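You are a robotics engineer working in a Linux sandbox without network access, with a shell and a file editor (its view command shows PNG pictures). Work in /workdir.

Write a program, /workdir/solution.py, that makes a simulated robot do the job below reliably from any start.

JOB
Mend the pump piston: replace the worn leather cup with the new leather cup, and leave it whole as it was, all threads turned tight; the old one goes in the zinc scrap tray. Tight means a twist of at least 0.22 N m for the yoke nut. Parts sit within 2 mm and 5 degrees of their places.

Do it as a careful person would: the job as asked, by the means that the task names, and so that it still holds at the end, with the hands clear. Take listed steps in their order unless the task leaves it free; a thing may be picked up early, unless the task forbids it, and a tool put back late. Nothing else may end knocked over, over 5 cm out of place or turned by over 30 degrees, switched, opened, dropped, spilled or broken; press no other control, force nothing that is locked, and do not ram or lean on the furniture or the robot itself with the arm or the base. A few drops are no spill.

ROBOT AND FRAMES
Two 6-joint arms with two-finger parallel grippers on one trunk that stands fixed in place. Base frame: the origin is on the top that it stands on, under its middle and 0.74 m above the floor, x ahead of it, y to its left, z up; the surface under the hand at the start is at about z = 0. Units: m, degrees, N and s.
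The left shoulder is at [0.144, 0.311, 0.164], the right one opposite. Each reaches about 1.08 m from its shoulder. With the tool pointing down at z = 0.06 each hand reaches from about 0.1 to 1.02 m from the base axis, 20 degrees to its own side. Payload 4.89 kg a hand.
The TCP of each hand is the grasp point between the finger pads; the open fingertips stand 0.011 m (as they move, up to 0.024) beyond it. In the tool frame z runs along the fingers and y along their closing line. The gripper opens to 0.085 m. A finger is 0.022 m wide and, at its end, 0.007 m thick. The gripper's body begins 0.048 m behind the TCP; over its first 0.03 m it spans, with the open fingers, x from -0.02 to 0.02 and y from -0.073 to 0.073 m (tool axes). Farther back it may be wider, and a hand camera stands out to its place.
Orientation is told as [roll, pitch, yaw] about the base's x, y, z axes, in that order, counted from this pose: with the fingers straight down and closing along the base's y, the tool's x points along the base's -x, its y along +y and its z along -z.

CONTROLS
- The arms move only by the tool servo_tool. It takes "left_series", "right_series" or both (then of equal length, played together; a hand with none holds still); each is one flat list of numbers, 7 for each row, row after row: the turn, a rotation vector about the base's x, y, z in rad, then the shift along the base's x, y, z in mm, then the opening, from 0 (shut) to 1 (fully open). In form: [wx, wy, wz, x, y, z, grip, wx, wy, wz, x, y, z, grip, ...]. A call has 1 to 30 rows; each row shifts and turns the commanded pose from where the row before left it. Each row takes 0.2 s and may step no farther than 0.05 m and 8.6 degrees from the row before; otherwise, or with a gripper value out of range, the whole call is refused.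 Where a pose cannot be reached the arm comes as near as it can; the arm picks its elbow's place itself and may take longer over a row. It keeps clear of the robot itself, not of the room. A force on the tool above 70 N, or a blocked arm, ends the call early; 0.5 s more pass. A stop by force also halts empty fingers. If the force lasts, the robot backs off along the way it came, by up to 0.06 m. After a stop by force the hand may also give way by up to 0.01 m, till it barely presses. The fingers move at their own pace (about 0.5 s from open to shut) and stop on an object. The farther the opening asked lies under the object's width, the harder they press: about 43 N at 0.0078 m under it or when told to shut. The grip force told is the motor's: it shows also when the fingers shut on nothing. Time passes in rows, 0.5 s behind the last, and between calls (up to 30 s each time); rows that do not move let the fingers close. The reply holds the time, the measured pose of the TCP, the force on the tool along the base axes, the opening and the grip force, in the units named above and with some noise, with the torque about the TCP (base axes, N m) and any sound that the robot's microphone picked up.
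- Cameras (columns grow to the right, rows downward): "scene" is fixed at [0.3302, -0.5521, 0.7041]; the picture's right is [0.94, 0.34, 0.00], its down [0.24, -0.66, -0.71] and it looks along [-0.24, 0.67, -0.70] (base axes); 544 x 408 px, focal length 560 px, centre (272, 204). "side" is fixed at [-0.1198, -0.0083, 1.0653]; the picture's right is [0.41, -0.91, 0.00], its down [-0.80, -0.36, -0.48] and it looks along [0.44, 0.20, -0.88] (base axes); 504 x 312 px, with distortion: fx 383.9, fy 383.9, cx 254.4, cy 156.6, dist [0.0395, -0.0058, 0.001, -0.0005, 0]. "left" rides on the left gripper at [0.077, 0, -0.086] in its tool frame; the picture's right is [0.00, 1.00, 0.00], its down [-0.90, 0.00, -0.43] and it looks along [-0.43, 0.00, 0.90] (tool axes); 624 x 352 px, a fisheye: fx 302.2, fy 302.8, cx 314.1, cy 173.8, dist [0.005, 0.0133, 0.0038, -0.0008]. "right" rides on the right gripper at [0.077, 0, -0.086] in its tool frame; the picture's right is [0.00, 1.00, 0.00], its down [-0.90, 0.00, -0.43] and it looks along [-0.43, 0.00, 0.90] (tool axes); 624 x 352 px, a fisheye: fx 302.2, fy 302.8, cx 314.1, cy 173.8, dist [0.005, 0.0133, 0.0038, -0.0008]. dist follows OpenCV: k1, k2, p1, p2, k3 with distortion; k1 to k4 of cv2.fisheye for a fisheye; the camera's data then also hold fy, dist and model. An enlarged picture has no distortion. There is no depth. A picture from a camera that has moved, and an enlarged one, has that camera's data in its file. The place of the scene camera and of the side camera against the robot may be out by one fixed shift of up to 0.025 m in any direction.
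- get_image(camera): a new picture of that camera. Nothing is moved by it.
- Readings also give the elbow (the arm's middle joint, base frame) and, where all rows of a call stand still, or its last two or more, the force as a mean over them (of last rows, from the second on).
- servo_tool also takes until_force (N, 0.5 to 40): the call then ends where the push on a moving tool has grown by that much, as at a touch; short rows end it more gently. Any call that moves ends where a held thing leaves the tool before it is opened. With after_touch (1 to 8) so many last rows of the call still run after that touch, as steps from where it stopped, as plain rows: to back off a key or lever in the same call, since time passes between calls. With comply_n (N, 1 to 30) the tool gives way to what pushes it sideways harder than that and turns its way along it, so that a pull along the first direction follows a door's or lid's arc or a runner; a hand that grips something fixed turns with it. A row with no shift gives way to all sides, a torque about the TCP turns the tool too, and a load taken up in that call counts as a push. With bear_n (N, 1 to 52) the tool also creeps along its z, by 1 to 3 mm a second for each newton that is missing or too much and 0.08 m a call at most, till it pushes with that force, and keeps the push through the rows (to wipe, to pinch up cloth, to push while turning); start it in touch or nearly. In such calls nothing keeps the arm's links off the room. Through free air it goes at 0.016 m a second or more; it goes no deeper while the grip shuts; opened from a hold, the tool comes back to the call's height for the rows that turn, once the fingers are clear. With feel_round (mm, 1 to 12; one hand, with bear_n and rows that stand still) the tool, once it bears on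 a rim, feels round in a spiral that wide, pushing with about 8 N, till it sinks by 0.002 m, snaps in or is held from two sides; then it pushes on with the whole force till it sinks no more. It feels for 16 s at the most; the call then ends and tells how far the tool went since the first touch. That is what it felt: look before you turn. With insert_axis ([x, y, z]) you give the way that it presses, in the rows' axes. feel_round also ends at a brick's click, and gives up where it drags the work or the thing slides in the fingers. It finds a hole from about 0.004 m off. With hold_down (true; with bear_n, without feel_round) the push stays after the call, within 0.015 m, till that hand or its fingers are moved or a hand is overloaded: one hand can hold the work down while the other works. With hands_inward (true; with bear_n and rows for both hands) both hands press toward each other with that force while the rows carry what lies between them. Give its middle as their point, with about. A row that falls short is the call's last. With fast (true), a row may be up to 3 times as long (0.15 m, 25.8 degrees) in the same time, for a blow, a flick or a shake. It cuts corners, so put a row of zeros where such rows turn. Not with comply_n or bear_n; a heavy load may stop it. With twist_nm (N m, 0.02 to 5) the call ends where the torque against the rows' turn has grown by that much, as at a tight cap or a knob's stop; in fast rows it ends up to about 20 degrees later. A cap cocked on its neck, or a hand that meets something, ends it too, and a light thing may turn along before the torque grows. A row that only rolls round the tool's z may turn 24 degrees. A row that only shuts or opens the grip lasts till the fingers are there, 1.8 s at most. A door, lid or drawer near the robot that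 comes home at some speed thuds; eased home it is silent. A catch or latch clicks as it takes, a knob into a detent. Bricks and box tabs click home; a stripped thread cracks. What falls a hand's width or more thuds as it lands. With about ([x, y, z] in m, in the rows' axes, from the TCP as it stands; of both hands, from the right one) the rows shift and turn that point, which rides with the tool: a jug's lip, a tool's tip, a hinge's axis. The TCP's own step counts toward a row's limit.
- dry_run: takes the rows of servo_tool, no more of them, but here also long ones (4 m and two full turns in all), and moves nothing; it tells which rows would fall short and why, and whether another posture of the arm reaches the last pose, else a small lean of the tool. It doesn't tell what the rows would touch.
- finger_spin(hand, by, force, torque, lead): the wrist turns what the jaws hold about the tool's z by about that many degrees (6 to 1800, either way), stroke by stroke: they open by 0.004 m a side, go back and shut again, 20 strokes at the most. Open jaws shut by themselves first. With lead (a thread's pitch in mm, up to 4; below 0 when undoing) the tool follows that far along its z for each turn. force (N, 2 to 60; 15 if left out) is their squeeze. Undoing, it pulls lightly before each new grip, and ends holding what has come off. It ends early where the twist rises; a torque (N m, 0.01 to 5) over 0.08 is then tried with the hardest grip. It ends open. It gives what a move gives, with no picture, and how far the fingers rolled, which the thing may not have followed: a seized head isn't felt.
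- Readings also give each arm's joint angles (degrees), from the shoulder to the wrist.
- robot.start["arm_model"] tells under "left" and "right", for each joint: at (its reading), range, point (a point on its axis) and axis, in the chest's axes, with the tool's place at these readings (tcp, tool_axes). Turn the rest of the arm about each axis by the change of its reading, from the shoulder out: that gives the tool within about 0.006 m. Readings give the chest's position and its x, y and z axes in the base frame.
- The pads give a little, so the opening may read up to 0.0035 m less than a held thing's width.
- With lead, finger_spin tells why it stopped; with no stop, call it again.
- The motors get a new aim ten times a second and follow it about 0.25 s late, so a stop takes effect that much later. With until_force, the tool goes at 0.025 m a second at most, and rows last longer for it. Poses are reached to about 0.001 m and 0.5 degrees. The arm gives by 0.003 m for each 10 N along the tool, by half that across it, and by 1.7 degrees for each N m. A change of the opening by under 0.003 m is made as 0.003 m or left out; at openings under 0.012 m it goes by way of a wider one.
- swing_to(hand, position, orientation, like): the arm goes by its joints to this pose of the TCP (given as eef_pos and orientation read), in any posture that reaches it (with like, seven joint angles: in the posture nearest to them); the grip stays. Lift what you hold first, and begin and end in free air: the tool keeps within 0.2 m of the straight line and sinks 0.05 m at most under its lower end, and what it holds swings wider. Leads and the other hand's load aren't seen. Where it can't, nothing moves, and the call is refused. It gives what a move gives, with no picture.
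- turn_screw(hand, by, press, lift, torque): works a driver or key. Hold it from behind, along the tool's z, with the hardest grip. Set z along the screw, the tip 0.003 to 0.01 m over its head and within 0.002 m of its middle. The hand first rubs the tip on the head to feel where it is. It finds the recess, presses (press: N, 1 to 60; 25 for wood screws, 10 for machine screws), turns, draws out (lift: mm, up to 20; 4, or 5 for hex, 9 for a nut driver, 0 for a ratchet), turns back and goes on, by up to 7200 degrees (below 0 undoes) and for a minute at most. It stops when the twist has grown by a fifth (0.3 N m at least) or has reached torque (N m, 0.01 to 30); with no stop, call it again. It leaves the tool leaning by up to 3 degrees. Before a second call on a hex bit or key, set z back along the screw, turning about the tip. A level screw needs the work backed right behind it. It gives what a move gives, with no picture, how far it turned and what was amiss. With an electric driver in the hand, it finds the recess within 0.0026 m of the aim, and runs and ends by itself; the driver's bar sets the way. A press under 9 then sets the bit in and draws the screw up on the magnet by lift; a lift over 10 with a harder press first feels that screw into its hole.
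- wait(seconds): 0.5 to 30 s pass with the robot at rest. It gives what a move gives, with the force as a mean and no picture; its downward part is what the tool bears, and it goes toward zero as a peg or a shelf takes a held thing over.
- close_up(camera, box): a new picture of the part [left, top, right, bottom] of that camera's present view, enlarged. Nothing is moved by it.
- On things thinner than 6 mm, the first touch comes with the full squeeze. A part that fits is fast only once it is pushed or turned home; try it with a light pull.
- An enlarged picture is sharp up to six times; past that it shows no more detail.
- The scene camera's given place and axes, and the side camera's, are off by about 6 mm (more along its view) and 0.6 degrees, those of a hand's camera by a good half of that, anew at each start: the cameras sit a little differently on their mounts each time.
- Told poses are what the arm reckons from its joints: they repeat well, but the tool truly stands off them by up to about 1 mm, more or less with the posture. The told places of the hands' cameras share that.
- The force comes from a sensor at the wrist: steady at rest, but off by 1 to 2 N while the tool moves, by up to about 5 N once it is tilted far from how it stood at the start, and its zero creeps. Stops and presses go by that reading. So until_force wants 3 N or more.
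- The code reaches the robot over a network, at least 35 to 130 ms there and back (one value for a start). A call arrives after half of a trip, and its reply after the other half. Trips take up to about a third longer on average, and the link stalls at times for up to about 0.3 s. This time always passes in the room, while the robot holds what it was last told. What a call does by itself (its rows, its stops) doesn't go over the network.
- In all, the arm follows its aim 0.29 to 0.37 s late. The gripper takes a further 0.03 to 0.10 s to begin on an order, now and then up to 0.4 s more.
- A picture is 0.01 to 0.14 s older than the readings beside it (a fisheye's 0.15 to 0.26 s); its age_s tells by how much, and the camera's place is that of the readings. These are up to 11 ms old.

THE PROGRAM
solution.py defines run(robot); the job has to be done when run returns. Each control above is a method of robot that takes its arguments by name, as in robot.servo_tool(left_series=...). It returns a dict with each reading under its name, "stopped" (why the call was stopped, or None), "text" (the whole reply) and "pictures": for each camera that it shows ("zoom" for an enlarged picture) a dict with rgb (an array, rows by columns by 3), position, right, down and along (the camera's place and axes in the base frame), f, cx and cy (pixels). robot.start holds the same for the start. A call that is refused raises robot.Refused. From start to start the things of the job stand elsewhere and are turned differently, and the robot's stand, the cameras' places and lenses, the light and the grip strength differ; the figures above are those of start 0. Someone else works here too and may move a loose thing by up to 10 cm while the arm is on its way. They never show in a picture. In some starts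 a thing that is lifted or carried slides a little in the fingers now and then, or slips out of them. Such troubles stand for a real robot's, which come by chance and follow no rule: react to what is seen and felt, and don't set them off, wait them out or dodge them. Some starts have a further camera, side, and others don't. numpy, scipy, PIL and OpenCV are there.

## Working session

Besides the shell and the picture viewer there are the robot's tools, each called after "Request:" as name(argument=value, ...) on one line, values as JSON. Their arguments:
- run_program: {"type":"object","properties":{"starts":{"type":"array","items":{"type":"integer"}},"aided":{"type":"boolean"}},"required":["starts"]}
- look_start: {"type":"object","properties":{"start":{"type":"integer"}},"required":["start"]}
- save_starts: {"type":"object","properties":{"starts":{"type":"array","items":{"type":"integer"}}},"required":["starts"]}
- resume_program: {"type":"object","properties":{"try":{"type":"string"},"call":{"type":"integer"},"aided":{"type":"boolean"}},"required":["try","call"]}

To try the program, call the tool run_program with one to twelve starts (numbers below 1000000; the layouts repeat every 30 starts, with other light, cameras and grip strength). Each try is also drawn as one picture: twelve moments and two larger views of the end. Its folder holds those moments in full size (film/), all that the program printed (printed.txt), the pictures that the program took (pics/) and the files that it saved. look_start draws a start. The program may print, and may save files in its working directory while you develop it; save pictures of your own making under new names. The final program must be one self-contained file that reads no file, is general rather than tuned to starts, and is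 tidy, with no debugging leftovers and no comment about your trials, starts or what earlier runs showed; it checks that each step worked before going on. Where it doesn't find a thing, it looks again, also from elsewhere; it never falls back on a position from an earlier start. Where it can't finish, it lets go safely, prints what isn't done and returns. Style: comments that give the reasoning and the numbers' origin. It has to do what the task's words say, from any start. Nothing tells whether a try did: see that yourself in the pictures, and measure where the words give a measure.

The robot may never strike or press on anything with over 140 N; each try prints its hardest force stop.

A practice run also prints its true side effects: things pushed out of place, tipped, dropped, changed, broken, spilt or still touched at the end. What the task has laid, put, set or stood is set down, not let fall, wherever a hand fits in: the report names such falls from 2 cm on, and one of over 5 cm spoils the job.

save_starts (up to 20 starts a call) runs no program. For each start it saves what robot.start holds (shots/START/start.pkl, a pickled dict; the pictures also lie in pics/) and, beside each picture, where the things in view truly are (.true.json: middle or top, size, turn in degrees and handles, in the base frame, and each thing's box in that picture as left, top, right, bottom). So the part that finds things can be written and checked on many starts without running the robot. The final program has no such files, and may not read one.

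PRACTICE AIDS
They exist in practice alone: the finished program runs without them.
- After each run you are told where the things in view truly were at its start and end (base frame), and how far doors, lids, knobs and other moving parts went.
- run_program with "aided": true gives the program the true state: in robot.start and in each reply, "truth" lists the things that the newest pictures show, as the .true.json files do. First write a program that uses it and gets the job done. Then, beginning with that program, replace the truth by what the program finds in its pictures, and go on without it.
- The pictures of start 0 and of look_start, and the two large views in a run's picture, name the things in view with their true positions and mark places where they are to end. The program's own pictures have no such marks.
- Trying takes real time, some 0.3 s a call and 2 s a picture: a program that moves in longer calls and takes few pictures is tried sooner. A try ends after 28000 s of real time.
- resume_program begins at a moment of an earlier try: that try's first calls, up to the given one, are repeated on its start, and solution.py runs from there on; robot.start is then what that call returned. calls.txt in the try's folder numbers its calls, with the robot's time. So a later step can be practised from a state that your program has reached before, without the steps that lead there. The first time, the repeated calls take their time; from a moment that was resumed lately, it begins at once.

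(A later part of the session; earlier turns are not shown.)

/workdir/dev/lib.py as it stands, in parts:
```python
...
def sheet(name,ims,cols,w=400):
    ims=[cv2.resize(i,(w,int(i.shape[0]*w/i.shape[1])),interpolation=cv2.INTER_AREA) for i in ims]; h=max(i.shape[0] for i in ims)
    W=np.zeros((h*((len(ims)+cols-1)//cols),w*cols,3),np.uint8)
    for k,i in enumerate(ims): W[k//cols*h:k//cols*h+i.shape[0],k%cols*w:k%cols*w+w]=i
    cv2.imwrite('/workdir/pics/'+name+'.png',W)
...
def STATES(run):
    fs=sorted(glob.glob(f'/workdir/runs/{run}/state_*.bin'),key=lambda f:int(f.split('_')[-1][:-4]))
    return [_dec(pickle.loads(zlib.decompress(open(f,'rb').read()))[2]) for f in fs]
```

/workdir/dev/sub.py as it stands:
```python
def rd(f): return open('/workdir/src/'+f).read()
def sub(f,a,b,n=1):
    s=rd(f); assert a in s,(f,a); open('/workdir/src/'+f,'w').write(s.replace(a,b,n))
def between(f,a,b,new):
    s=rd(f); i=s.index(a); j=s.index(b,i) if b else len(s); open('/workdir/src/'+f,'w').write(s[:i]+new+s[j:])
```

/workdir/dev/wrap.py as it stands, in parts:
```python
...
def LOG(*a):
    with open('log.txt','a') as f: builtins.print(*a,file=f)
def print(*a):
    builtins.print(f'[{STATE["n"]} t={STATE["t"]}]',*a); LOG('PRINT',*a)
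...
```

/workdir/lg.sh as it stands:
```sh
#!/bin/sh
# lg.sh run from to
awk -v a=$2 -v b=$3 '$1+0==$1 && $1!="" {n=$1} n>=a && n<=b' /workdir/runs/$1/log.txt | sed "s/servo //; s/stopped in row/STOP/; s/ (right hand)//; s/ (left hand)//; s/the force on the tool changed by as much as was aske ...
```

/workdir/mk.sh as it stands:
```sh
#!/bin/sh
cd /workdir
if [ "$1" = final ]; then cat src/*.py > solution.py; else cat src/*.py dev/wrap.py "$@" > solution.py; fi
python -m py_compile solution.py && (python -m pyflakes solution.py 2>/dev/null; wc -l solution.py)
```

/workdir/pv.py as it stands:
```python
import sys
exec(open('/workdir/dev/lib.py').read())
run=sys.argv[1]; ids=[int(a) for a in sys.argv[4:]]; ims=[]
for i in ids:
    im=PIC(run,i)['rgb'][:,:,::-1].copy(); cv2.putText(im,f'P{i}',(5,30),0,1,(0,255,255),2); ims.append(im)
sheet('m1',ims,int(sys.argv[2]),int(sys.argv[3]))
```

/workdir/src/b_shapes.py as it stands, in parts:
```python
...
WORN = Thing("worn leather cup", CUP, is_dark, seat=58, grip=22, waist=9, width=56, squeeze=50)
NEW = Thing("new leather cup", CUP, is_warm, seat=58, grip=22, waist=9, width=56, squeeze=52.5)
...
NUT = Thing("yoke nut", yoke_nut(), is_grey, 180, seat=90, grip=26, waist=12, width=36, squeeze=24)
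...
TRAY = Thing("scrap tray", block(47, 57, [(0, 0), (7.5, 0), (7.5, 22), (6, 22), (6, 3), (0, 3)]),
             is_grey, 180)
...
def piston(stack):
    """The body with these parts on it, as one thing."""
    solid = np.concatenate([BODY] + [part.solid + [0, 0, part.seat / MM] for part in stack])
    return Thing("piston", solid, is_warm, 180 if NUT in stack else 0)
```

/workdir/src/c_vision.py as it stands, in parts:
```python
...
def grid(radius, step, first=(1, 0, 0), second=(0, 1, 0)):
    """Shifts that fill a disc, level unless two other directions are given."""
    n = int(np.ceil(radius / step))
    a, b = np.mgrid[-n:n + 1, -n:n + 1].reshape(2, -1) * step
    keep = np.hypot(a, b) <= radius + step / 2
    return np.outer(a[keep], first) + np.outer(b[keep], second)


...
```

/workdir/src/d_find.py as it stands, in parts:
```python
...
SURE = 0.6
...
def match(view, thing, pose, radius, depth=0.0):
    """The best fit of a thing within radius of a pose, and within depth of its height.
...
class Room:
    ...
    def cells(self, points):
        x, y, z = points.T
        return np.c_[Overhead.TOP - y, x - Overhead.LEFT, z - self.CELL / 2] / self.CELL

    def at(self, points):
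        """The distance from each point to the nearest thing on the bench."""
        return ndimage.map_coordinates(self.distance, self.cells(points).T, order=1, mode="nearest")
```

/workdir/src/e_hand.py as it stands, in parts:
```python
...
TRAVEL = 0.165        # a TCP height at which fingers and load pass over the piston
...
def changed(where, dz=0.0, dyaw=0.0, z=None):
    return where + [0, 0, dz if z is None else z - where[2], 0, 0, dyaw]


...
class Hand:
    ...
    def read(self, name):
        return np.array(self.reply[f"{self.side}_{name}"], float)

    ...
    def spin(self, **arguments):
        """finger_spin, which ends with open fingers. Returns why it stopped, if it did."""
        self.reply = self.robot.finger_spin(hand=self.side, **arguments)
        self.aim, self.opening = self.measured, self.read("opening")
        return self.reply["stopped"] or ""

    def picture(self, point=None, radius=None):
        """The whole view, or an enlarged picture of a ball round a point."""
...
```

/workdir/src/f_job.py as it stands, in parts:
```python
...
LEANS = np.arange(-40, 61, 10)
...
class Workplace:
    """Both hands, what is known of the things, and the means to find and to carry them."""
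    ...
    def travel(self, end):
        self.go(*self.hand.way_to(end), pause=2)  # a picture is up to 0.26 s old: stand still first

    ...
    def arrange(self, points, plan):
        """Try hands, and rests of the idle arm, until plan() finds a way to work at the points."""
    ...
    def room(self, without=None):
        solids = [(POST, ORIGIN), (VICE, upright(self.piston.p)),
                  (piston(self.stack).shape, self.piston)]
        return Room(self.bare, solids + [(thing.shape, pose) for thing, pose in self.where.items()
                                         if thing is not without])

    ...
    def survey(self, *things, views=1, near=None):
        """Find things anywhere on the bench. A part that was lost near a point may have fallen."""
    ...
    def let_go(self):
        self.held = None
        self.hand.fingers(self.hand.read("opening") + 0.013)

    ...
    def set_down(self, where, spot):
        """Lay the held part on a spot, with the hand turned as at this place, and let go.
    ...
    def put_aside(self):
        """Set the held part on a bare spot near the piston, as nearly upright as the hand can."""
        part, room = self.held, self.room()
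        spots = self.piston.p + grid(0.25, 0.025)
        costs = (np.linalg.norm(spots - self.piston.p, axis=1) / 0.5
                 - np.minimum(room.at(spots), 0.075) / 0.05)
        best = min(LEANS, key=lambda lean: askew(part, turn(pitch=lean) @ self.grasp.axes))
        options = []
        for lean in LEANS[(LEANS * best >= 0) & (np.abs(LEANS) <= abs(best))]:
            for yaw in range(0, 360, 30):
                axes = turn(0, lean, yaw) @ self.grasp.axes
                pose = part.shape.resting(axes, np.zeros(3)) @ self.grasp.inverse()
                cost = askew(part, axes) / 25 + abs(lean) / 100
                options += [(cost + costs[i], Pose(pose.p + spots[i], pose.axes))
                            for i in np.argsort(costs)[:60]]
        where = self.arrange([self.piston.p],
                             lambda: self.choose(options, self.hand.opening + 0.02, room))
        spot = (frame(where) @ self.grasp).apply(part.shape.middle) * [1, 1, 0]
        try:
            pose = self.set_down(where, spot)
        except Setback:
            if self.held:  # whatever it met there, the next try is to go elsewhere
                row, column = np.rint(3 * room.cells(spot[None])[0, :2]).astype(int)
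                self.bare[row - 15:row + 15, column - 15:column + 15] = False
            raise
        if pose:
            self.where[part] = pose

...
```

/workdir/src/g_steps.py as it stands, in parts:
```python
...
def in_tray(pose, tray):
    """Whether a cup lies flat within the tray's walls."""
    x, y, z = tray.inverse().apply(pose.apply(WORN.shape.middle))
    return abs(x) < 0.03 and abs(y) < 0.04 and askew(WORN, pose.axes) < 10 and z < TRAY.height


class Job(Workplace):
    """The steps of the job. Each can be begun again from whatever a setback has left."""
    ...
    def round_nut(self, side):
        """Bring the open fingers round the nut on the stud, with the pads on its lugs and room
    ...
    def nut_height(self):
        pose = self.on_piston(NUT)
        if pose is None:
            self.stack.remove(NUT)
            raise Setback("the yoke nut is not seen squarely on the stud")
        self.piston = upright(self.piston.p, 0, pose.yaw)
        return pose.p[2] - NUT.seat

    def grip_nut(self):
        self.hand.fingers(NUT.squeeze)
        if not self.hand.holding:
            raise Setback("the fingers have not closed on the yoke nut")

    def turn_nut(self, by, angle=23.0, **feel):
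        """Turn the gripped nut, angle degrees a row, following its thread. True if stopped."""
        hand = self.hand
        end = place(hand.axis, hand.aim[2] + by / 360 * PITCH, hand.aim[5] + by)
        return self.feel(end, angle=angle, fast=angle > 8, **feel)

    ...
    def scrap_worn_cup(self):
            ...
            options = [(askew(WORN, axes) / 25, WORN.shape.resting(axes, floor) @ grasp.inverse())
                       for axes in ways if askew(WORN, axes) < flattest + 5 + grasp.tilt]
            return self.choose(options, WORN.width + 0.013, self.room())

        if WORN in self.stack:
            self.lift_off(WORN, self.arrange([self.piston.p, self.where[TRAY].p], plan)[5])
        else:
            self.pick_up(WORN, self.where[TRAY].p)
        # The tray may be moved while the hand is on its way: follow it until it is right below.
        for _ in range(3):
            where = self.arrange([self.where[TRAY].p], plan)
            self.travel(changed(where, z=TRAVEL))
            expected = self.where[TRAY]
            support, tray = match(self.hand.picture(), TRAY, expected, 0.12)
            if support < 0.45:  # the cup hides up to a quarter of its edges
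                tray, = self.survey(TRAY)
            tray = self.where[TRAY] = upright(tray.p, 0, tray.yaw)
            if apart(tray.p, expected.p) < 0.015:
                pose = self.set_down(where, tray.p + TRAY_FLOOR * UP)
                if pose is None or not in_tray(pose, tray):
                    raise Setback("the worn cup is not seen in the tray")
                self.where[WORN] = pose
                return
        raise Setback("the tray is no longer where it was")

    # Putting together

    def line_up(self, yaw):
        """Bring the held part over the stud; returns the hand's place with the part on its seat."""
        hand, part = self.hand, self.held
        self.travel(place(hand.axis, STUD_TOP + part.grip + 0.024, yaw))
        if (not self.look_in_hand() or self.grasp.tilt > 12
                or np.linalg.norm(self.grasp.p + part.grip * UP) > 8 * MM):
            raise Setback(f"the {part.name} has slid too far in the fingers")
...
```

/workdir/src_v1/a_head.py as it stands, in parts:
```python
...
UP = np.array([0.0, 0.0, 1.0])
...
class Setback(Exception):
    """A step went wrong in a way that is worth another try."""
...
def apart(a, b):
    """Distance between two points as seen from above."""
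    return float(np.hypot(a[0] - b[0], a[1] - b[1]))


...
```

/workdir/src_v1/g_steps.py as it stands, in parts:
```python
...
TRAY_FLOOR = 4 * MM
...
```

```bash
cd /workdir && cat > /tmp/ed.py <<'E'
exec(open('/workdir/dev/sub.py').read())
between('g_steps.py','        # The tray may be moved while','    # Putting together','''        # The tray may be moved while the hand is on its way: see that it is right below. The cup
        # hides a part of it and shades the rest, so less support than usual will do.
        for _ in range(3):
            where = self.arrange([self.where[TRAY].p], plan)
            self.travel(changed(where, z=TRAVEL))
            support, tray = match(self.hand.picture(), TRAY, self.where[TRAY], 0.12)
            if support > SURE / 2 and apart(tray.p, self.where[TRAY].p) < 0.015:
                pose = self.set_down(where, tray.p * [1, 1, 0] + TRAY_FLOOR * UP)
                if pose is None or not in_tray(pose, tray):
                    raise Setback("the worn cup is not seen in the tray")
                self.where[WORN] = pose
                return
            self.where[TRAY], = self.survey(TRAY)
        raise Setback("the tray is not seen below the hand")

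''')
E
python /tmp/ed.py; cat > dev/t9.py <<'E'
exec(open('/workdir/dev/lib.py').read())
ims=[]
for s in (0,3,6,11,12,13):
    r=f'018_start{s}'; SS=STATES(r); S=SS[2]
    w=Workplace.__new__(Workplace); w.__dict__.update(S); room=w.room()
    d=room.distance[:,:,0]; im=cv2.applyColorMap(np.clip(d/0.1*255,0,255).astype(np.uint8),cv2.COLORMAP_VIRIDIS); im[d<=0]=0
    im=cv2.resize(im,None,fx=3,fy=3,interpolation=cv2.INTER_NEAREST)
    for p in SS[3]['where'].values():
        c=(room.cells(p.p[None])[0,1::-1]*3).astype(int); cv2.circle(im,tuple(c.tolist()),6,(0,0,255),-1)
    ims.append(im)
sheet('m1',ims,6,300)
E
python dev/t9.py
```

```text
(no output)
```

View /workdir/pics/m1.png

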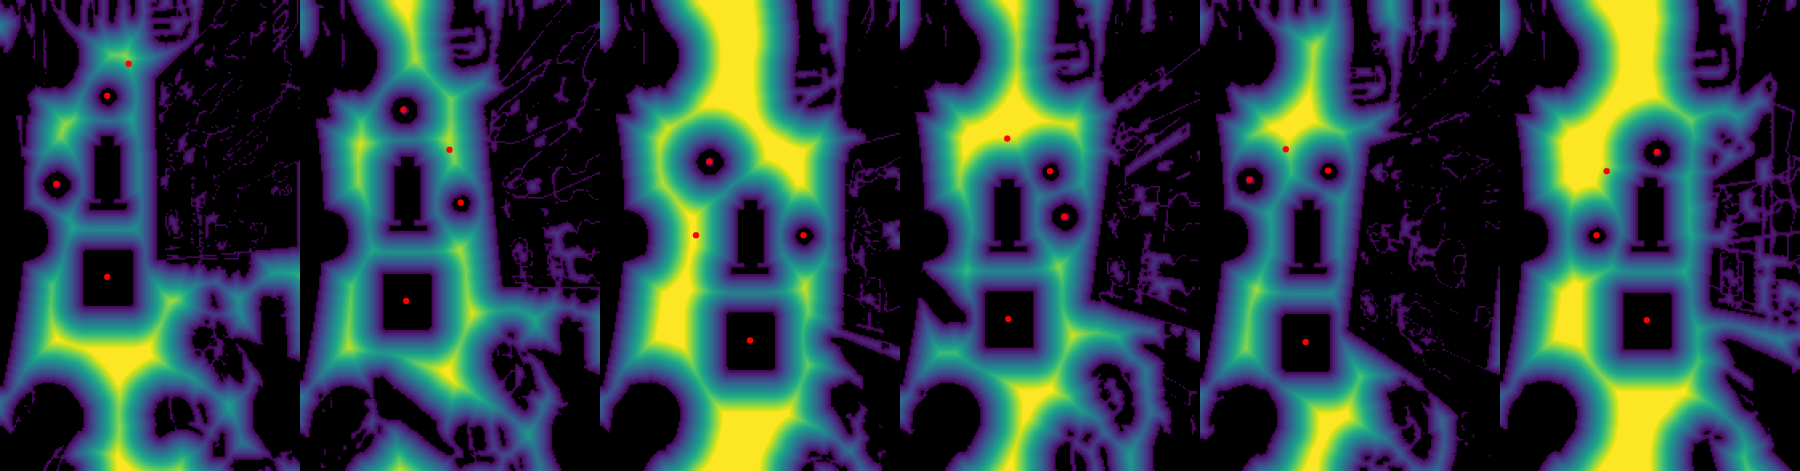

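```bash
cd /workdir && cat > /tmp/ed.py <<'E'
exec(open('/workdir/dev/sub.py').read())
between('f_job.py','        spots = self.piston.p + grid','        best = min(LEANS','''        # A good spot is near the piston, has room for the fingers, and is not by an arm's foot.
        spots = self.piston.p + grid(0.3, 0.02)
        feet = np.min([np.linalg.norm((spots - hand.foot)[:, :2], axis=1)
                       for hand in (self.hand, self.idle)], axis=0)
        costs = (np.linalg.norm(spots - self.piston.p, axis=1) / 0.5
                 - np.minimum(room.at(spots), 0.065) / 0.04 - np.minimum(feet, 0.3) / 0.15)
''')
sub('f_job.py','np.argsort(costs)[:60]','np.argsort(costs)[:100]')
E
python /tmp/ed.py; cat > dev/epi.py <<'E'

_wd=Job.withdraw
def _wd2(self):
    if NUT in self.stack and NEW in self.stack:
        LOG('#### EPILOGUE')
        self.round_nut(-1); h=self.hand; ts=[round(self.piston.yaw,1)]
        if self.piston.p[1]>0.07:
          for T in (0.15,0.2,0.25,0.3,0.35,0.4,0.5):
            self.grip_nut(); s=self.turn_nut(24,angle=1.5,twist_nm=T); self.let_go(); self.nut_height()
            ts.append((T,s,round(self.piston.yaw,1)))
            if not s: break
            self.round_nut(-1)
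        else:
          for T in (0.3,0.45,0.6,0.8,1.0,1.5):
            s=h.spin(by=60,force=60,torque=T,lead=1.5); txt=h.reply['text']; self.nut_height()
            ts.append((T,s[:30],'crack' in txt,round(self.piston.yaw,1)))
        print('torque test',ts)
    _wd(self)
Job.withdraw=_wd2
E
./mk.sh dev/epi.py
```

```text
1545 solution.py
```

Request:
run_program(starts=[0,1,2,4,5,8,9,10], aided=true)

```text
start 0: the program ran to its end; ended at 521 s after 268 calls; force stops 0; side effects: none; picture: runs/019_start0/film.png
truly, at the start (base frame, m): new leather cup middle [0.08, 0.118, 0.009], turned 179.0 degrees; spreader ring middle [0.2, 0.15, 0.076], turned -90.0 degrees; yoke nut middle [0.2, 0.15, 0.11], turned -90.0 degrees; worn leather cup middle [0.2, 0.15, 0.067], turned -90.0 degrees; scrap top [0.2, -0.1, 0.004], turned -90.0 degrees; tool box lid middle [0.519, 0.6, 0.167], turned to -0.0 degrees (shut 0.0, open 105.0); leaflet middle [0.41, 0.151, 0.133], turned -90.0 degrees; tool box middle [0.52, 0.6, 0.062], turned -92.0 degrees; pipe wrench middle [0.33, 0.62, 0.015], turned -84.0 degrees; oil can middle [0.42, -0.21, 0.093], turned -75.0 degrees; zinc scrap tray middle [0.2, -0.1, 0.011], turned -90.0 degrees
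truly, at the end (base frame, m): new leather cup middle [0.201, 0.15, 0.067], turned 123.0 degrees; spreader ring middle [0.2, 0.15, 0.076], turned -90.0 degrees; yoke nut middle [0.2, 0.15, 0.11], turned 127.0 degrees; worn leather cup middle [0.2, -0.101, 0.013], turned -89.0 degrees; scrap top [0.2, -0.1, 0.004], turned -90.0 degrees; leaflet middle [0.41, 0.151, 0.133], turned -90.0 degrees; zinc scrap tray middle [0.2, -0.1, 0.011], turned -90.0 degrees
truly, parts that move: tool box lid turns from 0 (shut) to 105 (open) degrees: -0 at the start, -0 to -0 on the way, -0 at the end
[146 t=277.6] Setback: the hand was stopped on its way.
[250 t=490.9] Done: new cup fitted, yoke nut tightened to 0.35 N m, worn cup in the tray.
[266 t=516.6] torque test [-166.7, (0.15, True, -166.4), (0.2, False, -142.5)]
cpu 91 robot 521.3

start 1: the program ran to its end; ended at 574 s after 256 calls; force stops 0; side effects: none; picture: runs/019_start1/film.png
truly, at the start (base frame, m): new leather cup middle [0.194, 0.188, 0.009], turned 179.0 degrees; spreader ring middle [0.2, 0.05, 0.076], turned -90.0 degrees; yoke nut middle [0.2, 0.05, 0.11], turned -90.0 degrees; worn leather cup middle [0.2, 0.05, 0.067], turned -90.0 degrees; scrap top [0.2, -0.2, 0.004], turned -90.0 degrees; tool box lid middle [0.519, 0.5, 0.167], turned to -0.0 degrees (shut 0.0, open 105.0); tool box middle [0.52, 0.5, 0.062], turned -92.0 degrees; oil can middle [0.42, -0.31, 0.093], turned -75.0 degrees; leaflet middle [0.406, 0.045, 0.133], turned -86.0 degrees; pipe wrench middle [0.33, 0.52, 0.015], turned -84.0 degrees
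truly, at the end (base frame, m): new leather cup middle [0.201, 0.05, 0.067], turned 179.0 degrees; spreader ring middle [0.2, 0.05, 0.076], turned -90.0 degrees; yoke nut middle [0.2, 0.05, 0.11], turned 93.0 degrees; worn leather cup middle [0.2, -0.201, 0.013], turned -89.0 degrees; scrap top [0.2, -0.2, 0.004], turned -90.0 degrees; leaflet middle [0.406, 0.045, 0.133], turned -86.0 degrees; zinc scrap tray middle [0.2, -0.2, 0.011], turned -90.0 degrees
truly, parts that move: tool box lid turns from 0 (shut) to 105 (open) degrees: -0 at the start, -0 to -0 on the way, -0 at the end
[238 t=461.5] Done: new cup fitted, yoke nut tightened to 0.35 N m, worn cup in the tray.
[254 t=569.4] torque test [4.1, (0.3, 'the twist at the wrist rose to', False, 4.0), (0.45, 'the twist at the wrist rose to', False, 4.0), (0.6, 'the twist at the wrist rose to', False, 3.9), (0.8, '', False, 1.8), (1.0, '', False, 2.1), (1.5, '', False, 2.4)]
cpu 87 robot 574.2

start 2: the program ran to its end; ended at 554 s after 299 calls; force stops 0; side effects: none; picture: runs/019_start2/film.png
truly, at the start (base frame, m): new leather cup middle [0.289, 0.011, 0.009], turned 71.0 degrees; spreader ring middle [0.2, 0.1, 0.076], turned -90.0 degrees; yoke nut middle [0.2, 0.1, 0.11], turned -90.0 degrees; worn leather cup middle [0.2, 0.1, 0.067], turned -90.0 degrees; scrap top [0.2, -0.15, 0.004], turned -90.0 degrees; leaflet middle [0.511, 0.079, 0.133], turned -96.0 degrees; tool box lid middle [0.519, 0.55, 0.167], turned to -0.0 degrees (shut 0.0, open 105.0); oil can middle [0.42, -0.26, 0.093], turned -75.0 degrees; tool box middle [0.52, 0.55, 0.062], turned -92.0 degrees; wooden mallet middle [0.59, -0.35, 0.03], turned -86.0 degrees
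truly, at the end (base frame, m): new leather cup middle [0.201, 0.1, 0.067], turned 71.0 degrees; spreader ring middle [0.2, 0.1, 0.076], turned -89.0 degrees; yoke nut middle [0.2, 0.1, 0.11], turned 97.0 degrees; worn leather cup middle [0.199, -0.152, 0.013], turned -89.0 degrees; scrap top [0.2, -0.15, 0.004], turned -90.0 degrees; leaflet middle [0.511, 0.079, 0.133], turned -96.0 degrees; zinc scrap tray middle [0.2, -0.15, 0.011], turned -90.0 degrees
truly, parts that move: tool box lid turns from 0 (shut) to 105 (open) degrees: -0 at the start, -0 to -0 on the way, -0 at the end
[237 t=466.1] Done: new cup fitted, yoke nut tightened to 0.35 N m, worn cup in the tray.
[297 t=549.5] torque test [6.4, (0.15, True, 6.5), (0.2, True, 6.2), (0.25, True, 6.4), (0.3, True, 6.5), (0.35, True, 7.2), (0.4, True, 6.6), (0.5, True, 7.5)]
cpu 91 robot 553.7

start 4: the program ran to its end; ended at 546 s after 299 calls; force stops 0; side effects: none; picture: runs/019_start4/film.png
truly, at the start (base frame, m): new leather cup middle [0.243, 0.285, 0.009], turned 166.0 degrees; spreader ring middle [0.3, 0.1, 0.076], turned -90.0 degrees; yoke nut middle [0.3, 0.1, 0.11], turned -90.0 degrees; worn leather cup middle [0.3, 0.1, 0.067], turned -90.0 degrees; scrap top [0.3, -0.15, 0.004], turned -90.0 degrees; tool box lid middle [0.619, 0.55, 0.167], turned to -0.0 degrees (shut 0.0, open 105.0); tool box middle [0.62, 0.55, 0.062], turned -92.0 degrees; leaflet middle [0.612, 0.101, 0.133], turned -80.0 degrees; pipe wrench middle [0.43, 0.57, 0.015], turned -84.0 degrees; oil can middle [0.52, -0.259, 0.093], turned -75.0 degrees; zinc scrap tray middle [0.3, -0.15, 0.011], turned -90.0 degrees
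truly, at the end (base frame, m): new leather cup middle [0.301, 0.1, 0.067], turned 169.0 degrees; spreader ring middle [0.3, 0.1, 0.076], turned -90.0 degrees; yoke nut middle [0.3, 0.1, 0.11], turned 98.0 degrees; worn leather cup middle [0.307, -0.15, 0.013], turned -89.0 degrees; scrap top [0.3, -0.15, 0.004], turned -90.0 degrees; leaflet middle [0.612, 0.101, 0.133], turned -80.0 degrees; zinc scrap tray middle [0.3, -0.15, 0.011], turned -90.0 degrees
truly, parts that move: tool box lid turns from 0 (shut) to 105 (open) degrees: -0 at the start, -0 to -0 on the way, -0 at the end
[237 t=459.1] Done: new cup fitted, yoke nut tightened to 0.35 N m, worn cup in the tray.
[297 t=541.6] torque test [7.5, (0.15, True, 7.7), (0.2, True, 7.7), (0.25, True, 7.6), (0.3, True, 7.9), (0.35, True, 7.7), (0.4, True, 8.0), (0.5, True, 8.1)]
cpu 92 robot 545.6

start 5: the program ran to its end; ended at 595 s after 336 calls; force stops 0; side effects: none; picture: runs/019_start5/film.png
truly, at the start (base frame, m): new leather cup middle [0.174, 0.101, 0.009], turned -115.0 degrees; spreader ring middle [0.3, 0.1, 0.076], turned -90.0 degrees; yoke nut middle [0.3, 0.1, 0.11], turned -90.0 degrees; worn leather cup middle [0.3, 0.1, 0.067], turned -90.0 degrees; scrap top [0.3, -0.15, 0.004], turned -90.0 degrees; oil can middle [0.52, -0.26, 0.093], turned -75.0 degrees; tool box lid middle [0.619, 0.55, 0.167], turned to -0.0 degrees (shut 0.0, open 105.0); leaflet middle [0.55, 0.119, 0.133], turned -90.0 degrees; zinc scrap tray middle [0.3, -0.15, 0.011], turned -90.0 degrees; tool box middle [0.62, 0.55, 0.062], turned -92.0 degrees; wood varnish tin middle [0.46, -0.47, 0.059], turned -90.0 degrees; wooden mallet middle [0.69, -0.35, 0.03], turned -86.0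 degrees
truly, at the end (base frame, m): new leather cup middle [0.299, 0.1, 0.067], turned -103.0 degrees; spreader ring middle [0.3, 0.1, 0.076], turned -90.0 degrees; yoke nut middle [0.3, 0.1, 0.11], turned -82.0 degrees; worn leather cup middle [0.3, -0.151, 0.013], turned -90.0 degrees; scrap top [0.3, -0.15, 0.004], turned -90.0 degrees; leaflet middle [0.55, 0.119, 0.133], turned -90.0 degrees; zinc scrap tray middle [0.3, -0.15, 0.011], turned -90.0 degrees
truly, parts that move: tool box lid turns from 0 (shut) to 105 (open) degrees: -0 at the start, -0 to -0 on the way, -0 at the end
[128 t=248.1] Setback: the new leather cup is no longer where it was.
[274 t=505.8] Done: new cup fitted, yoke nut tightened to 0.35 N m, worn cup in the tray.
[334 t=590.9] torque test [-171.8, (0.15, True, -171.9), (0.2, True, -171.8), (0.25, True, -171.7), (0.3, True, -171.6), (0.35, True, -171.6), (0.4, True, -171.7), (0.5, True, -171.6)]
cpu 98 robot 595.0

start 8: the program ran to its end; ended at 624 s after 272 calls; force stops 0; side effects: none; picture: runs/019_start8/film.png
truly, at the start (base frame, m): new leather cup middle [0.243, 0.08, 0.009], turned 77.0 degrees; spreader ring middle [0.2, -0.05, 0.076], turned -90.0 degrees; yoke nut middle [0.2, -0.05, 0.11], turned -90.0 degrees; worn leather cup middle [0.2, -0.05, 0.067], turned -90.0 degrees; scrap top [0.2, -0.3, 0.004], turned -90.0 degrees; leaflet middle [0.414, -0.051, 0.133], turned -90.0 degrees; oil can middle [0.42, -0.41, 0.093], turned -75.0 degrees; wooden mallet middle [0.59, -0.5, 0.03], turned -86.0 degrees; wood varnish tin middle [0.36, -0.62, 0.059], turned -90.0 degrees; tool box lid middle [0.519, 0.4, 0.167], turned to -0.0 degrees (shut 0.0, open 105.0)
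truly, at the end (base frame, m): new leather cup middle [0.2, -0.05, 0.067], turned 76.0 degrees; spreader ring middle [0.2, -0.05, 0.076], turned -90.0 degrees; yoke nut middle [0.2, -0.05, 0.11], turned 97.0 degrees; worn leather cup middle [0.199, -0.3, 0.013], turned -91.0 degrees; scrap top [0.2, -0.3, 0.004], turned -90.0 degrees; leaflet middle [0.414, -0.051, 0.133], turned -90.0 degrees; zinc scrap tray middle [0.2, -0.3, 0.011], turned -90.0 degrees
truly, parts that move: tool box lid turns from 0 (shut) to 105 (open) degrees: -0 at the start, -0 to -0 on the way, -0 at the end
[160 t=300.6] Setback: the yoke nut is no longer where it was.
[253 t=510.0] Done: new cup fitted, yoke nut tightened to 0.35 N m, worn cup in the tray.
[270 t=619.4] torque test [-172.2, (0.3, 'the twist at the wrist rose to', False, -172.8), (0.45, 'the twist at the wrist rose to', False, -172.9), (0.6, '', False, -173.2), (0.8, '', False, -173.0), (1.0, '', False, -173.1), (1.5, '', False, -172.8)]
cpu 96 robot 624.2

start 9: the program ran to its end; ended at 579 s after 270 calls; force stops 0; side effects: none; picture: runs/019_start9/film.png
truly, at the start (base frame, m): new leather cup middle [0.098, 0.107, 0.009], turned -24.0 degrees; spreader ring middle [0.3, 0.05, 0.076], turned -90.0 degrees; yoke nut middle [0.3, 0.05, 0.11], turned -90.0 degrees; worn leather cup middle [0.3, 0.05, 0.067], turned -90.0 degrees; scrap top [0.3, -0.2, 0.004], turned -90.0 degrees; tool box lid middle [0.619, 0.5, 0.167], turned to -0.0 degrees (shut 0.0, open 105.0); oil can middle [0.52, -0.31, 0.093], turned -75.0 degrees; leaflet middle [0.555, 0.038, 0.133], turned -83.0 degrees; tool box middle [0.62, 0.5, 0.062], turned -92.0 degrees; pipe wrench middle [0.43, 0.52,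 0.015], turned -84.0 degrees; zinc scrap tray middle [0.3, -0.2, 0.011], turned -90.0 degrees
truly, at the end (base frame, m): new leather cup middle [0.299, 0.05, 0.067], turned -24.0 degrees; spreader ring middle [0.3, 0.05, 0.076], turned -105.0 degrees; yoke nut middle [0.3, 0.05, 0.11], turned -87.0 degrees; worn leather cup middle [0.3, -0.201, 0.013], turned -91.0 degrees; scrap top [0.3, -0.2, 0.004], turned -90.0 degrees; leaflet middle [0.555, 0.038, 0.133], turned -83.0 degrees; zinc scrap tray middle [0.3, -0.2, 0.011], turned -90.0 degrees
truly, parts that move: tool box lid turns from 0 (shut) to 105 (open) degrees: -0 at the start, -0 to -0 on the way, -0 at the end
[101 t=191.8] Setback: the spreader ring has left the fingers.
[147 t=268.2] Setback: the spreader ring is no longer where it was.
[252 t=483.1] Done: new cup fitted, yoke nut tightened to 0.35 N m, worn cup in the tray.
[268 t=574.8] torque test [-167.6, (0.3, 'the twist at the wrist rose to', False, -170.2), (0.45, 'the twist at the wrist rose to', False, -172.0), (0.6, 'the twist at the wrist rose to', False, -174.0), (0.8, '', False, -177.5), (1.0, '', False, -177.9), (1.5, '', False, -177.9)]
cpu 90 robot 579.3

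start 10: the program ran to its end; ended at 584 s after 256 calls; force stops 0; side effects: none; picture: runs/019_start10/film.png
truly, at the start (base frame, m): new leather cup middle [0.14, 0.007, 0.009], turned 164.0 degrees; spreader ring middle [0.25, 0.0, 0.076], turned -90.0 degrees; yoke nut middle [0.25, 0.0, 0.11], turned -90.0 degrees; worn leather cup middle [0.25, 0.0, 0.067], turned -90.0 degrees; scrap top [0.25, -0.25, 0.004], turned -90.0 degrees; leaflet middle [0.511, -0.022, 0.133], turned -93.0 degrees; oil can middle [0.47, -0.36, 0.093], turned -75.0 degrees; wooden mallet middle [0.64, -0.45, 0.03], turned -86.0 degrees; tool box lid middle [0.569, 0.45, 0.167], turned to -0.0 degrees (shut 0.0, open 105.0); wood varnish tin middle [0.41, -0.57, 0.059], turned -90.0 degrees
truly, at the end (base frame, m): new leather cup middle [0.251, 0.0, 0.067], turned 164.0 degrees; spreader ring middle [0.25, 0.0, 0.076], turned -89.0 degrees; yoke nut middle [0.25, 0.0, 0.11], turned 91.0 degrees; worn leather cup middle [0.251, -0.251, 0.013], turned -89.0 degrees; scrap top [0.25, -0.25, 0.004], turned -90.0 degrees; leaflet middle [0.511, -0.022, 0.133], turned -93.0 degrees; zinc scrap tray middle [0.25, -0.25, 0.011], turned -90.0 degrees; tool box lid middle [0.569, 0.45, 0.167], turned to -0.0 degrees (shut 0.0, open 105.0)
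truly, parts that move: tool box lid turns from 0 (shut) to 105 (open) degrees: -0 at the start, -0 to -0 on the way, -0 at the end
[238 t=475.5] Done: new cup fitted, yoke nut tightened to 0.35 N m, worn cup in the tray.
[254 t=579.6] torque test [4.2, (0.3, 'the twist at the wrist rose to', False, 4.8), (0.45, 'the twist at the wrist rose to', False, 4.4), (0.6, 'the twist at the wrist rose to', False, 3.7), (0.8, '', False, 0.4), (1.0, '', False, 0.2), (1.5, '', False, 0.2)]
cpu 89 robot 584.4
```

```bash
cd /workdir && for s in 0 9 1 2 4 5 8 10; do echo == $s; awk '/EPILOGUE/{exit} {print}' runs/019_start$s/log.txt | grep "TRUE yoke\|finge\|twist_nm.*stopped"  | tail -5 | sed 's/{.*}//; s/the commanded.*//' | cut -c1-200; done; ./lg.sh 019_start0 255 266 200; ./lg.sh 019_start0 137 150 200
```

```text
== 0
      TRUE yoke nut [0.2, 0.15, 0.118] 14.0 0 [0.098, 0.138]
237 servo r t=448.5 23 [-0.0, -0.1, -0.7] g24  -> [200.2, 150.3, 116.9] [0.0, 0.2, 19.4] F [0.3, -0.4, 0.2] T -0.28 36.0 42.5 stopped in row 19 (right hand): the torque grew by the amount asked; 
      TRUE yoke nut [0.2, 0.15, 0.11] 106.0 0 [0.09, 0.13]
240 finge r t=462.9 1 [0, 0, 0] g0  -> [200.4, 150.3, 116.9] [0.0, 0.1, 16.7] F [0.8, -0.5, 0.5] T -0.01 54.0 0.0 fingers rolled: 1.0 strokes: 2 stopped: the twist at the wrist rose to the torque aske
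      TRUE yoke nut [0.2, 0.15, 0.11] 103.0 0 [0.09, 0.13]
== 9
      TRUE yoke nut [0.3, 0.049, 0.145] -77.0 0 [0.125, 0.165]
      TRUE yoke nut [0.3, 0.05, 0.118] -168.0 0 [0.098, 0.138]
239 servo r t=441.0 23 [-0.0, -0.0, -0.8] g24  -> [299.8, 49.9, 117.3] [0.1, 0.0, 17.5] F [-0.7, -0.9, 0.4] T -0.2 36.0 37.4 stopped in row 18 (right hand): the torque grew by the amount asked; 
      TRUE yoke nut [0.3, 0.05, 0.11] -77.0 0 [0.09, 0.13]
242 finge r t=455.3 1 [0, 0, 0] g0  -> [299.7, 49.9, 117.3] [0.0, 0.0, 16.6] F [-0.4, -0.8, 0.0] T 0.0 54.5 0.0 fingers rolled: 0.0 strokes: 2 stopped: the twist at the wrist rose to the torque asked 
== 1
      TRUE yoke nut [0.2, 0.05, 0.118] 13.0 0 [0.098, 0.138]
225 servo r t=421.2 23 [0.1, -0.0, -0.8] g24  -> [200.3, 50.3, 116.9] [0.0, 0.1, 19.2] F [0.9, 0.9, -0.2] T -0.03 35.7 41.6 stopped in row 19 (right hand): the torque grew by the amount asked; 
      TRUE yoke nut [0.2, 0.05, 0.11] 118.0 0 [0.09, 0.13]
228 finge r t=436.6 1 [0, 0, 0] g0  -> [200.6, 50.1, 116.7] [0.1, 0.1, -4.5] F [0.6, 0.2, -0.8] T 0.0 54.0 0.2 fingers rolled: 19.0 strokes: 2 stopped: the twist at the wrist rose to the torque asked 
      TRUE yoke nut [0.2, 0.05, 0.11] 94.0 0 [0.09, 0.13]
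== 2
      TRUE yoke nut [0.2, 0.1, 0.118] 14.0 0 [0.098, 0.138]
224 servo r t=424.1 23 [-0.1, 0.0, -0.8] g24  -> [201.3, 100.6, 117.0] [-0.3, 0.0, 19.7] F [0.9, -0.9, 0.1] T 0.0 35.7 35.5 stopped in row 19 (right hand): the torque grew by the amount asked; 
      TRUE yoke nut [0.2, 0.1, 0.11] 117.0 0 [0.09, 0.13]
227 finge r t=439.7 1 [0, 0, 0] g0  -> [199.8, 100.1, 117.1] [0.0, 0.5, -0.8] F [-0.7, -0.4, -0.6] T -0.01 54.1 0.1 fingers rolled: 11.0 strokes: 2 stopped: the twist at the wrist rose to the torque a
      TRUE yoke nut [0.2, 0.1, 0.11] 97.0 0 [0.09, 0.13]
== 4
      TRUE yoke nut [0.3, 0.1, 0.118] 14.0 0 [0.098, 0.138]
224 servo r t=417.4 23 [-0.1, 0.0, -0.7] g24  -> [299.9, 99.9, 116.7] [0.0, -0.1, 17.9] F [-0.5, -1.3, 0.1] T -0.02 35.7 42.2 stopped in row 18 (right hand): the torque grew by the amount asked; 
      TRUE yoke nut [0.3, 0.1, 0.11] 116.0 0 [0.09, 0.13]
227 finge r t=432.8 1 [0, 0, 0] g0  -> [299.3, 100.2, 117.1] [0.0, -0.1, -0.8] F [0.0, 0.1, 0.6] T -0.01 54.0 0.1 fingers rolled: 8.0 strokes: 2 stopped: the twist at the wrist rose to the torque aske
      TRUE yoke nut [0.3, 0.1, 0.11] 97.0 0 [0.09, 0.13]
== 5
      TRUE yoke nut [0.3, 0.1, 0.118] -166.0 0 [0.098, 0.138]
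261 servo r t=460.5 23 [0.0, -0.0, -0.7] g24  -> [300.5, 99.9, 116.7] [-0.1, 0.1, 19.7] F [-0.2, -0.9, 0.4] T -0.02 35.7 33.7 stopped in row 18 (right hand): the torque grew by the amount asked; 
      TRUE yoke nut [0.3, 0.1, 0.11] -62.0 0 [0.09, 0.13]
264 finge r t=476.3 1 [0, 0, 0] g0  -> [300.0, 99.8, 116.6] [0.0, 0.0, 0.1] F [0.0, -0.5, -0.4] T 0.01 54.1 0.1 fingers rolled: 8.0 strokes: 2 stopped: the twist at the wrist rose to the torque asked 
      TRUE yoke nut [0.3, 0.1, 0.11] -82.0 0 [0.09, 0.13]
== 8
      TRUE yoke nut [0.2, -0.05, 0.118] 13.0 0 [0.098, 0.138]
240 servo l t=466.4 23 [-0.0, -0.2, -0.7] g24  -> [200.1, -49.8, 117.8] [-0.2, -0.1, 5.0] F [0.7, 0.1, 3.7] T -0.25 35.5 39.9 stopped in row 5 (left hand): the torque grew by the amount asked; 
      TRUE yoke nut [0.2, -0.05, 0.11] 105.0 0 [0.09, 0.13]
243 finge l t=481.4 1 [0, 0, 0] g0  -> [200.2, -49.9, 117.8] [-0.1, -0.1, -1.8] F [0.0, 0.6, 0.3] T 0.02 53.8 0.0 fingers rolled: 0.0 strokes: 2 stopped: the twist at the wrist rose to the torque aske
      TRUE yoke nut [0.2, -0.05, 0.11] 98.0 0 [0.09, 0.13]
== 10
      TRUE yoke nut [0.25, 0.0, 0.118] 14.0 0 [0.098, 0.138]
225 servo r t=431.4 23 [-0.0, -0.0, -0.7] g24  -> [250.3, 0.4, 117.0] [0.2, 0.0, 18.7] F [1.3, -0.3, 0.2] T -0.01 35.7 45.0 stopped in row 18 (right hand): the torque grew by the amount asked; 
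      TRUE yoke nut [0.25, 0.0, 0.11] 116.0 0 [0.09, 0.13]
228 finge r t=447.5 1 [0, 0, 0] g0  -> [250.0, 0.2, 117.0] [0.0, 0.0, -4.0] F [-0.4, 0.5, 0.2] T 0.01 53.9 0.1 fingers rolled: 13.0 strokes: 2 stopped: the twist at the wrist rose to the torque asked 
      TRUE yoke nut [0.25, 0.0, 0.11] 94.0 0 [0.09, 0.13]
255 r t=501.5 1 [0.0,0.0,0.0] g24  -> [200.0,150.0,116.3] [0.0,0.1,13.1] F [0.1,-0.7,2.0] T -0.07 36.0 42.5
256 r t=502.4 17 [-0.0,-0.1,0.1] g24 {'fast': False,'twist_nm': 0.15} -> [200.0,150.0,116.2] [0.0,0.1,13.7] F [0.6,-1.6,1.5] T 0.23 36.0 42.6 STOP 2: the torque grew by the amount asked; the commanded
257 r t=503.5 1 [0.0,0.0,0.0] g49  -> [200.0,150.0,116.2] [0.0,0.1,13.1] F [0.4,-0.3,0.5] T 0.02 49.2 0.2
## on_piston yoke nut
258 P42  right [209,123,438,352]
    best_fit 0.92 [200.0,149.9,89.6] [-0.2,0.3,-166.4] tilt 0 n18
259 r t=505.6 4 [-0.1,0.1,48.8] g56  -> [199.9,150.1,165.1] [0.0,0.1,13.1] F [0.2,-0.5,-0.3] T 0.01 56.0 0.1
## on_piston yoke nut
260 P43  right [236,114,405,283]
    best_fit 0.87 [199.6,150.1,90.3] [-0.3,0.2,-166.7] tilt 0 n18
261 r t=507.3 1 [-0.0,0.0,-0.0] g56  -> [199.9,150.2,165.0] [0.0,0.1,13.1] F [0.3,-0.3,-0.4] T 0.0 56.0 0.0
262 r t=509.9 2 [-0.0,-0.0,-48.7] g56 u6 -> [200.1,150.2,117.0] [0.0,0.1,13.1] F [0.4,-0.2,0.5] T 0.02 56.0 0.2
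263 r t=511.0 1 [0.0,0.0,0.0] g24  -> [200.1,150.1,117.3] [0.0,0.1,13.1] F [0.5,-1.3,0.6] T 0.11 36.0 42.3
264 r t=515.1 17 [-0.1,-0.0,0.1] g24 {'fast': False,'twist_nm': 0.2} -> [200.0,150.1,117.4] [0.0,0.0,37.0] F [0.6,-0.4,3.3] T -0.02 36.0 43.1
265 r t=516.6 1 [0.0,0.0,0.0] g49  -> [200.0,150.1,117.3] [0.0,0.0,37.0] F [0.3,-0.3,0.1] T 0.02 49.2 0.2
## on_piston yoke nut
266 P44  right [210,124,437,352]
      TRUE yoke nut [0.2,0.15,0.11] 127.0 0 [0.09,0.13]
    best_fit 0.93 [200.2,150.1,89.9] [-0.3,0.3,-142.5] tilt 0 n18
PRINT torque test [-166.7,(0.15,True,-166.4),(0.2,False,-142.5)]
## back_off
137 r t=263.6 1 [0.6,-0.4,-18.0] g52 u6 -> [200.7,149.1,129.9] [-0.2,0.4,163.4] F [0.4,0.1,0.5] T 0.02 54.8 5.1
138 r t=265.0 1 [-0.0,0.2,-17.0] g52 u6 -> [200.8,150.6,113.1] [-0.2,0.3,164.0] F [0.2,0.3,-0.2] T 0.02 54.8 5.2
139 r t=268.5 11 [-0.0,-0.2,-32.5] g52 u7 -> [200.4,150.3,80.3] [-0.3,0.3,163.4] F [-0.3,-0.5,3.2] T 0.03 56.8 14.9
140 r t=269.6 1 [0.0,0.0,0.0] g70  -> [200.4,150.3,80.2] [-0.2,0.3,163.4] F [0.2,0.4,0.1] T 0.03 69.6 0.1
141 r t=271.1 4 [0.0,0.0,30.0] g70  -> [200.6,150.5,110.4] [-0.3,0.3,163.4] F [0.5,0.0,-0.3] T 0.0 69.6 0.0
## on_piston new cup
142 P23  right [226,116,418,308]
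      TRUE new cup [0.201,0.15,0.067] 123.0 0 [0.058,0.075]
    best_fit 0.80 [200.5,150.7,58.7] [-0.0,-0.0,0.2] tilt 0 n1
#### STEP g after call 142
## put_on spreader ring
## track_down spreader ring
## fetch spreader ring
## pick_up spreader ring 
143 dry right every row is in reach
    choose (18,[321.0,-130.0,39.0,0.0,0.0,169.0],np.float64(0.0))
144 r t=275.9 15 [120.0,-279.8,-6.5] g51  -> [320.4,-129.6,103.4] [0.2,0.2,168.8] F [0.3,0.4,0.2] T 0.01 51.6 0.0
145 P24  right [251,95,386,230]
    best_fit 0.85 [320.5,-130.4,0.4] [0.0,0.0,148.8] tilt 0 n1
    has_colour spreader ring True [ 1.16 -0.85]
146 r t=277.6 4 [-0.1,-0.6,-64.9] g51 u6 -> [321.2,-129.1,101.3] [0.1,0.6,168.9] F [-0.3,0.6,0.6] T 0.04 51.6 0.1 STOP 1: force
PRINT Setback: the hand was stopped on its way.
## back_off
147 r t=280.8 2 [0.0,0.0,63.7] g51 u25 -> [320.2,-129.7,165.1] [0.0,0.2,168.9] F [0.3,-0.1,0.2] T 0.0 51.6 0.2
## put_on spreader ring
## track_down spreader ring
## survey spreader ring
148 dry right every row is in reach
149 r t=284.2 13 [-121.1,279.4,-0.0] g51  -> [198.6,149.1,165.4] [-0.1,-0.3,163.8] F [0.6,0.2,0.2] T 0.0 51.6 0.0
150 dry right every row is in reach
```

```bash
cd /workdir && ./lg.sh 019_start2 238 297 200 | grep twist;  ./lg.sh 019_start5 274 334 200 | grep twist; for s in 0 2 5; do grep -m1 -A12 "## unscrew" runs/019_start$s/log.txt | grep "g24" | head -3 | cut -c1-200; done
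```

```text
243 r t=477.9 17 [0.1,0.1,0.1] g24 {'fast': False,'twist_nm': 0.15} -> [199.7,99.8,116.8] [0.0,0.0,6.9] F [0.2,1.0,-0.5] T 0.29 36.0 35.5 STOP 2: the torque grew by the amount asked; the commanded pos
251 r t=488.0 17 [0.1,0.0,0.1] g24 {'fast': False,'twist_nm': 0.2} -> [199.7,99.8,115.9] [0.0,0.0,6.8] F [0.8,0.6,-0.1] T 0.35 36.0 36.0 STOP 3: the torque grew by the amount asked; the commanded pose
259 r t=498.0 17 [-0.0,-0.0,0.1] g24 {'fast': False,'twist_nm': 0.25} -> [200.1,100.0,116.5] [-0.1,0.1,6.9] F [-1.0,-0.7,0.5] T 0.43 36.0 36.0 STOP 3: the torque grew by the amount asked; the commande
267 r t=508.0 17 [-0.0,0.0,0.1] g24 {'fast': False,'twist_nm': 0.3} -> [200.1,100.0,116.4] [0.2,0.0,6.8] F [-0.8,-1.0,0.2] T 0.4 36.0 36.0 STOP 3: the torque grew by the amount asked; the commanded po
275 r t=519.6 16 [0.1,0.1,0.1] g24 {'fast': False,'twist_nm': 0.35} -> [200.2,100.1,116.6] [0.0,0.0,16.1] F [1.0,-0.3,0.4] T 0.45 35.7 35.7 STOP 9: the torque grew by the amount asked; the commanded p
283 r t=529.6 17 [0.1,0.1,0.1] g24 {'fast': False,'twist_nm': 0.4} -> [199.5,99.8,116.4] [0.1,-0.1,7.3] F [-0.6,-0.8,-0.2] T 0.45 36.0 35.5 STOP 3: the torque grew by the amount asked; the commanded p
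291 r t=541.8 17 [0.0,-0.0,0.1] g24 {'fast': False,'twist_nm': 0.5} -> [200.2,100.0,116.4] [0.0,-0.1,15.6] F [0.4,-1.2,0.8] T 0.44 35.7 35.9 STOP 9: the torque grew by the amount asked; the commanded 
280 r t=517.5 17 [0.0,0.1,0.1] g24 {'fast': False,'twist_nm': 0.15} -> [300.6,99.8,116.4] [0.1,0.0,8.9] F [0.1,-0.2,1.1] T 0.31 36.0 33.7 STOP 2: the torque grew by the amount asked; the commanded pos
288 r t=527.4 17 [-0.0,0.1,0.1] g24 {'fast': False,'twist_nm': 0.2} -> [300.7,99.7,115.9] [0.1,0.1,9.1] F [0.3,0.0,0.1] T 0.36 36.0 34.2 STOP 3: the torque grew by the amount asked; the commanded pose
296 r t=539.0 17 [0.0,-0.0,0.1] g24 {'fast': False,'twist_nm': 0.25} -> [301.1,100.1,116.0] [0.0,0.2,17.6] F [-0.3,-0.6,0.5] T 0.55 36.0 33.9 STOP 9: the torque grew by the amount asked; the commanded
304 r t=549.2 17 [-0.1,-0.0,0.1] g24 {'fast': False,'twist_nm': 0.3} -> [300.9,99.8,115.8] [-0.1,0.1,9.4] F [0.2,-1.0,0.2] T 0.38 36.0 33.7 STOP 3: the torque grew by the amount asked; the commanded p
312 r t=559.2 17 [0.1,-0.1,0.1] g24 {'fast': False,'twist_nm': 0.35} -> [300.3,100.0,115.8] [0.0,0.1,9.2] F [0.5,-0.5,0.4] T 0.38 36.0 34.2 STOP 3: the torque grew by the amount asked; the commanded p
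320 r t=571.3 17 [0.0,-0.0,0.1] g24 {'fast': False,'twist_nm': 0.4} -> [301.1,100.1,115.5] [0.0,0.0,17.0] F [1.0,-0.6,0.3] T 0.44 35.7 33.9 STOP 9: the torque grew by the amount asked; the commanded p
328 r t=583.4 16 [-0.1,0.0,0.1] g24 {'fast': False,'twist_nm': 0.5} -> [300.9,99.9,116.5] [0.0,0.0,19.2] F [0.0,-0.2,0.5] T -0.01 36.0 33.9 STOP 9: the torque grew by the amount asked; the commanded p
27 servo r t=78.5 1 [0.0, 0.0, 0.0] g24  -> [200.1, 150.0, 115.3] [0.0, 0.0, 0.2] F [-0.1, -0.8, 0.0] T 0.03 36.0 43.3
28 servo r t=81.0 9 [-0.1, 0.0, 0.2] g24 {'fast': False} -> [200.0, 150.2, 115.5] [0.0, 0.0, 40.0] F [-0.2, -0.6, 0.8] T -0.01 36.0 42.8
29 servo r t=82.7 5 [-0.0, -0.0, 0.5] g24 {'fast': True} -> [199.7, 150.2, 115.8] [0.0, -0.1, 153.7] F [-0.3, -0.7, 1.6] T -0.03 36.0 42.6
27 servo r t=77.6 1 [0.0, 0.0, 0.0] g24  -> [199.9, 99.9, 115.9] [-0.1, 0.0, -0.4] F [-0.4, -2.1, 1.9] T -0.01 36.0 36.0
28 servo r t=80.2 9 [0.0, -0.0, 0.2] g24 {'fast': False} -> [199.9, 99.9, 116.1] [-0.1, 0.0, 39.3] F [-0.1, 0.5, -0.2] T 0.02 36.0 35.8
29 servo r t=82.0 5 [0.0, 0.1, 0.5] g24 {'fast': True} -> [200.0, 99.9, 116.5] [-0.1, 0.0, 151.1] F [-0.9, -0.1, 1.8] T -0.03 36.0 35.4
27 servo r t=77.1 1 [0.0, 0.0, 0.0] g24  -> [300.7, 99.8, 116.2] [0.0, 0.0, 0.3] F [0.3, 1.3, 0.5] T -0.03 36.0 33.8
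28 servo r t=79.5 8 [-0.0, 0.1, 0.2] g24 {'fast': False} -> [300.7, 100.0, 116.3] [0.1, 0.0, 40.1] F [-0.8, 0.4, 0.5] T 0.01 36.0 34.2
29 servo r t=81.2 5 [-0.0, -0.0, 0.4] g24 {'fast': True} -> [300.6, 100.2, 116.5] [0.2, -0.1, 142.5] F [-4.0, -1.7, 2.1] T -0.03 36.0 33.9
```

```bash
cd /workdir && python pv.py 019_start0 2 800 0 17 && python - <<'E'
import cv2,numpy as np
a=cv2.imread('/workdir/pics/m1.png'); b=cv2.imread('/workdir/start0/pics/000_scene.png'); c=cv2.imread('/workdir/start0/pics/000_side.png')
b=cv2.resize(b,(800,600)); c=cv2.resize(c,(800,495)); d=np.zeros((600,1600,3),np.uint8); d[:,:800]=b; d[:495,800:]=c
cv2.imwrite('/workdir/pics/m1.png',np.vstack([a,d]))
E
python - <<'E'
import json,glob
for t in json.load(open(glob.glob('/workdir/shots/0/pics/*scene*.true.json')[0])): print(t)
E
```

```text
time_s
things
```

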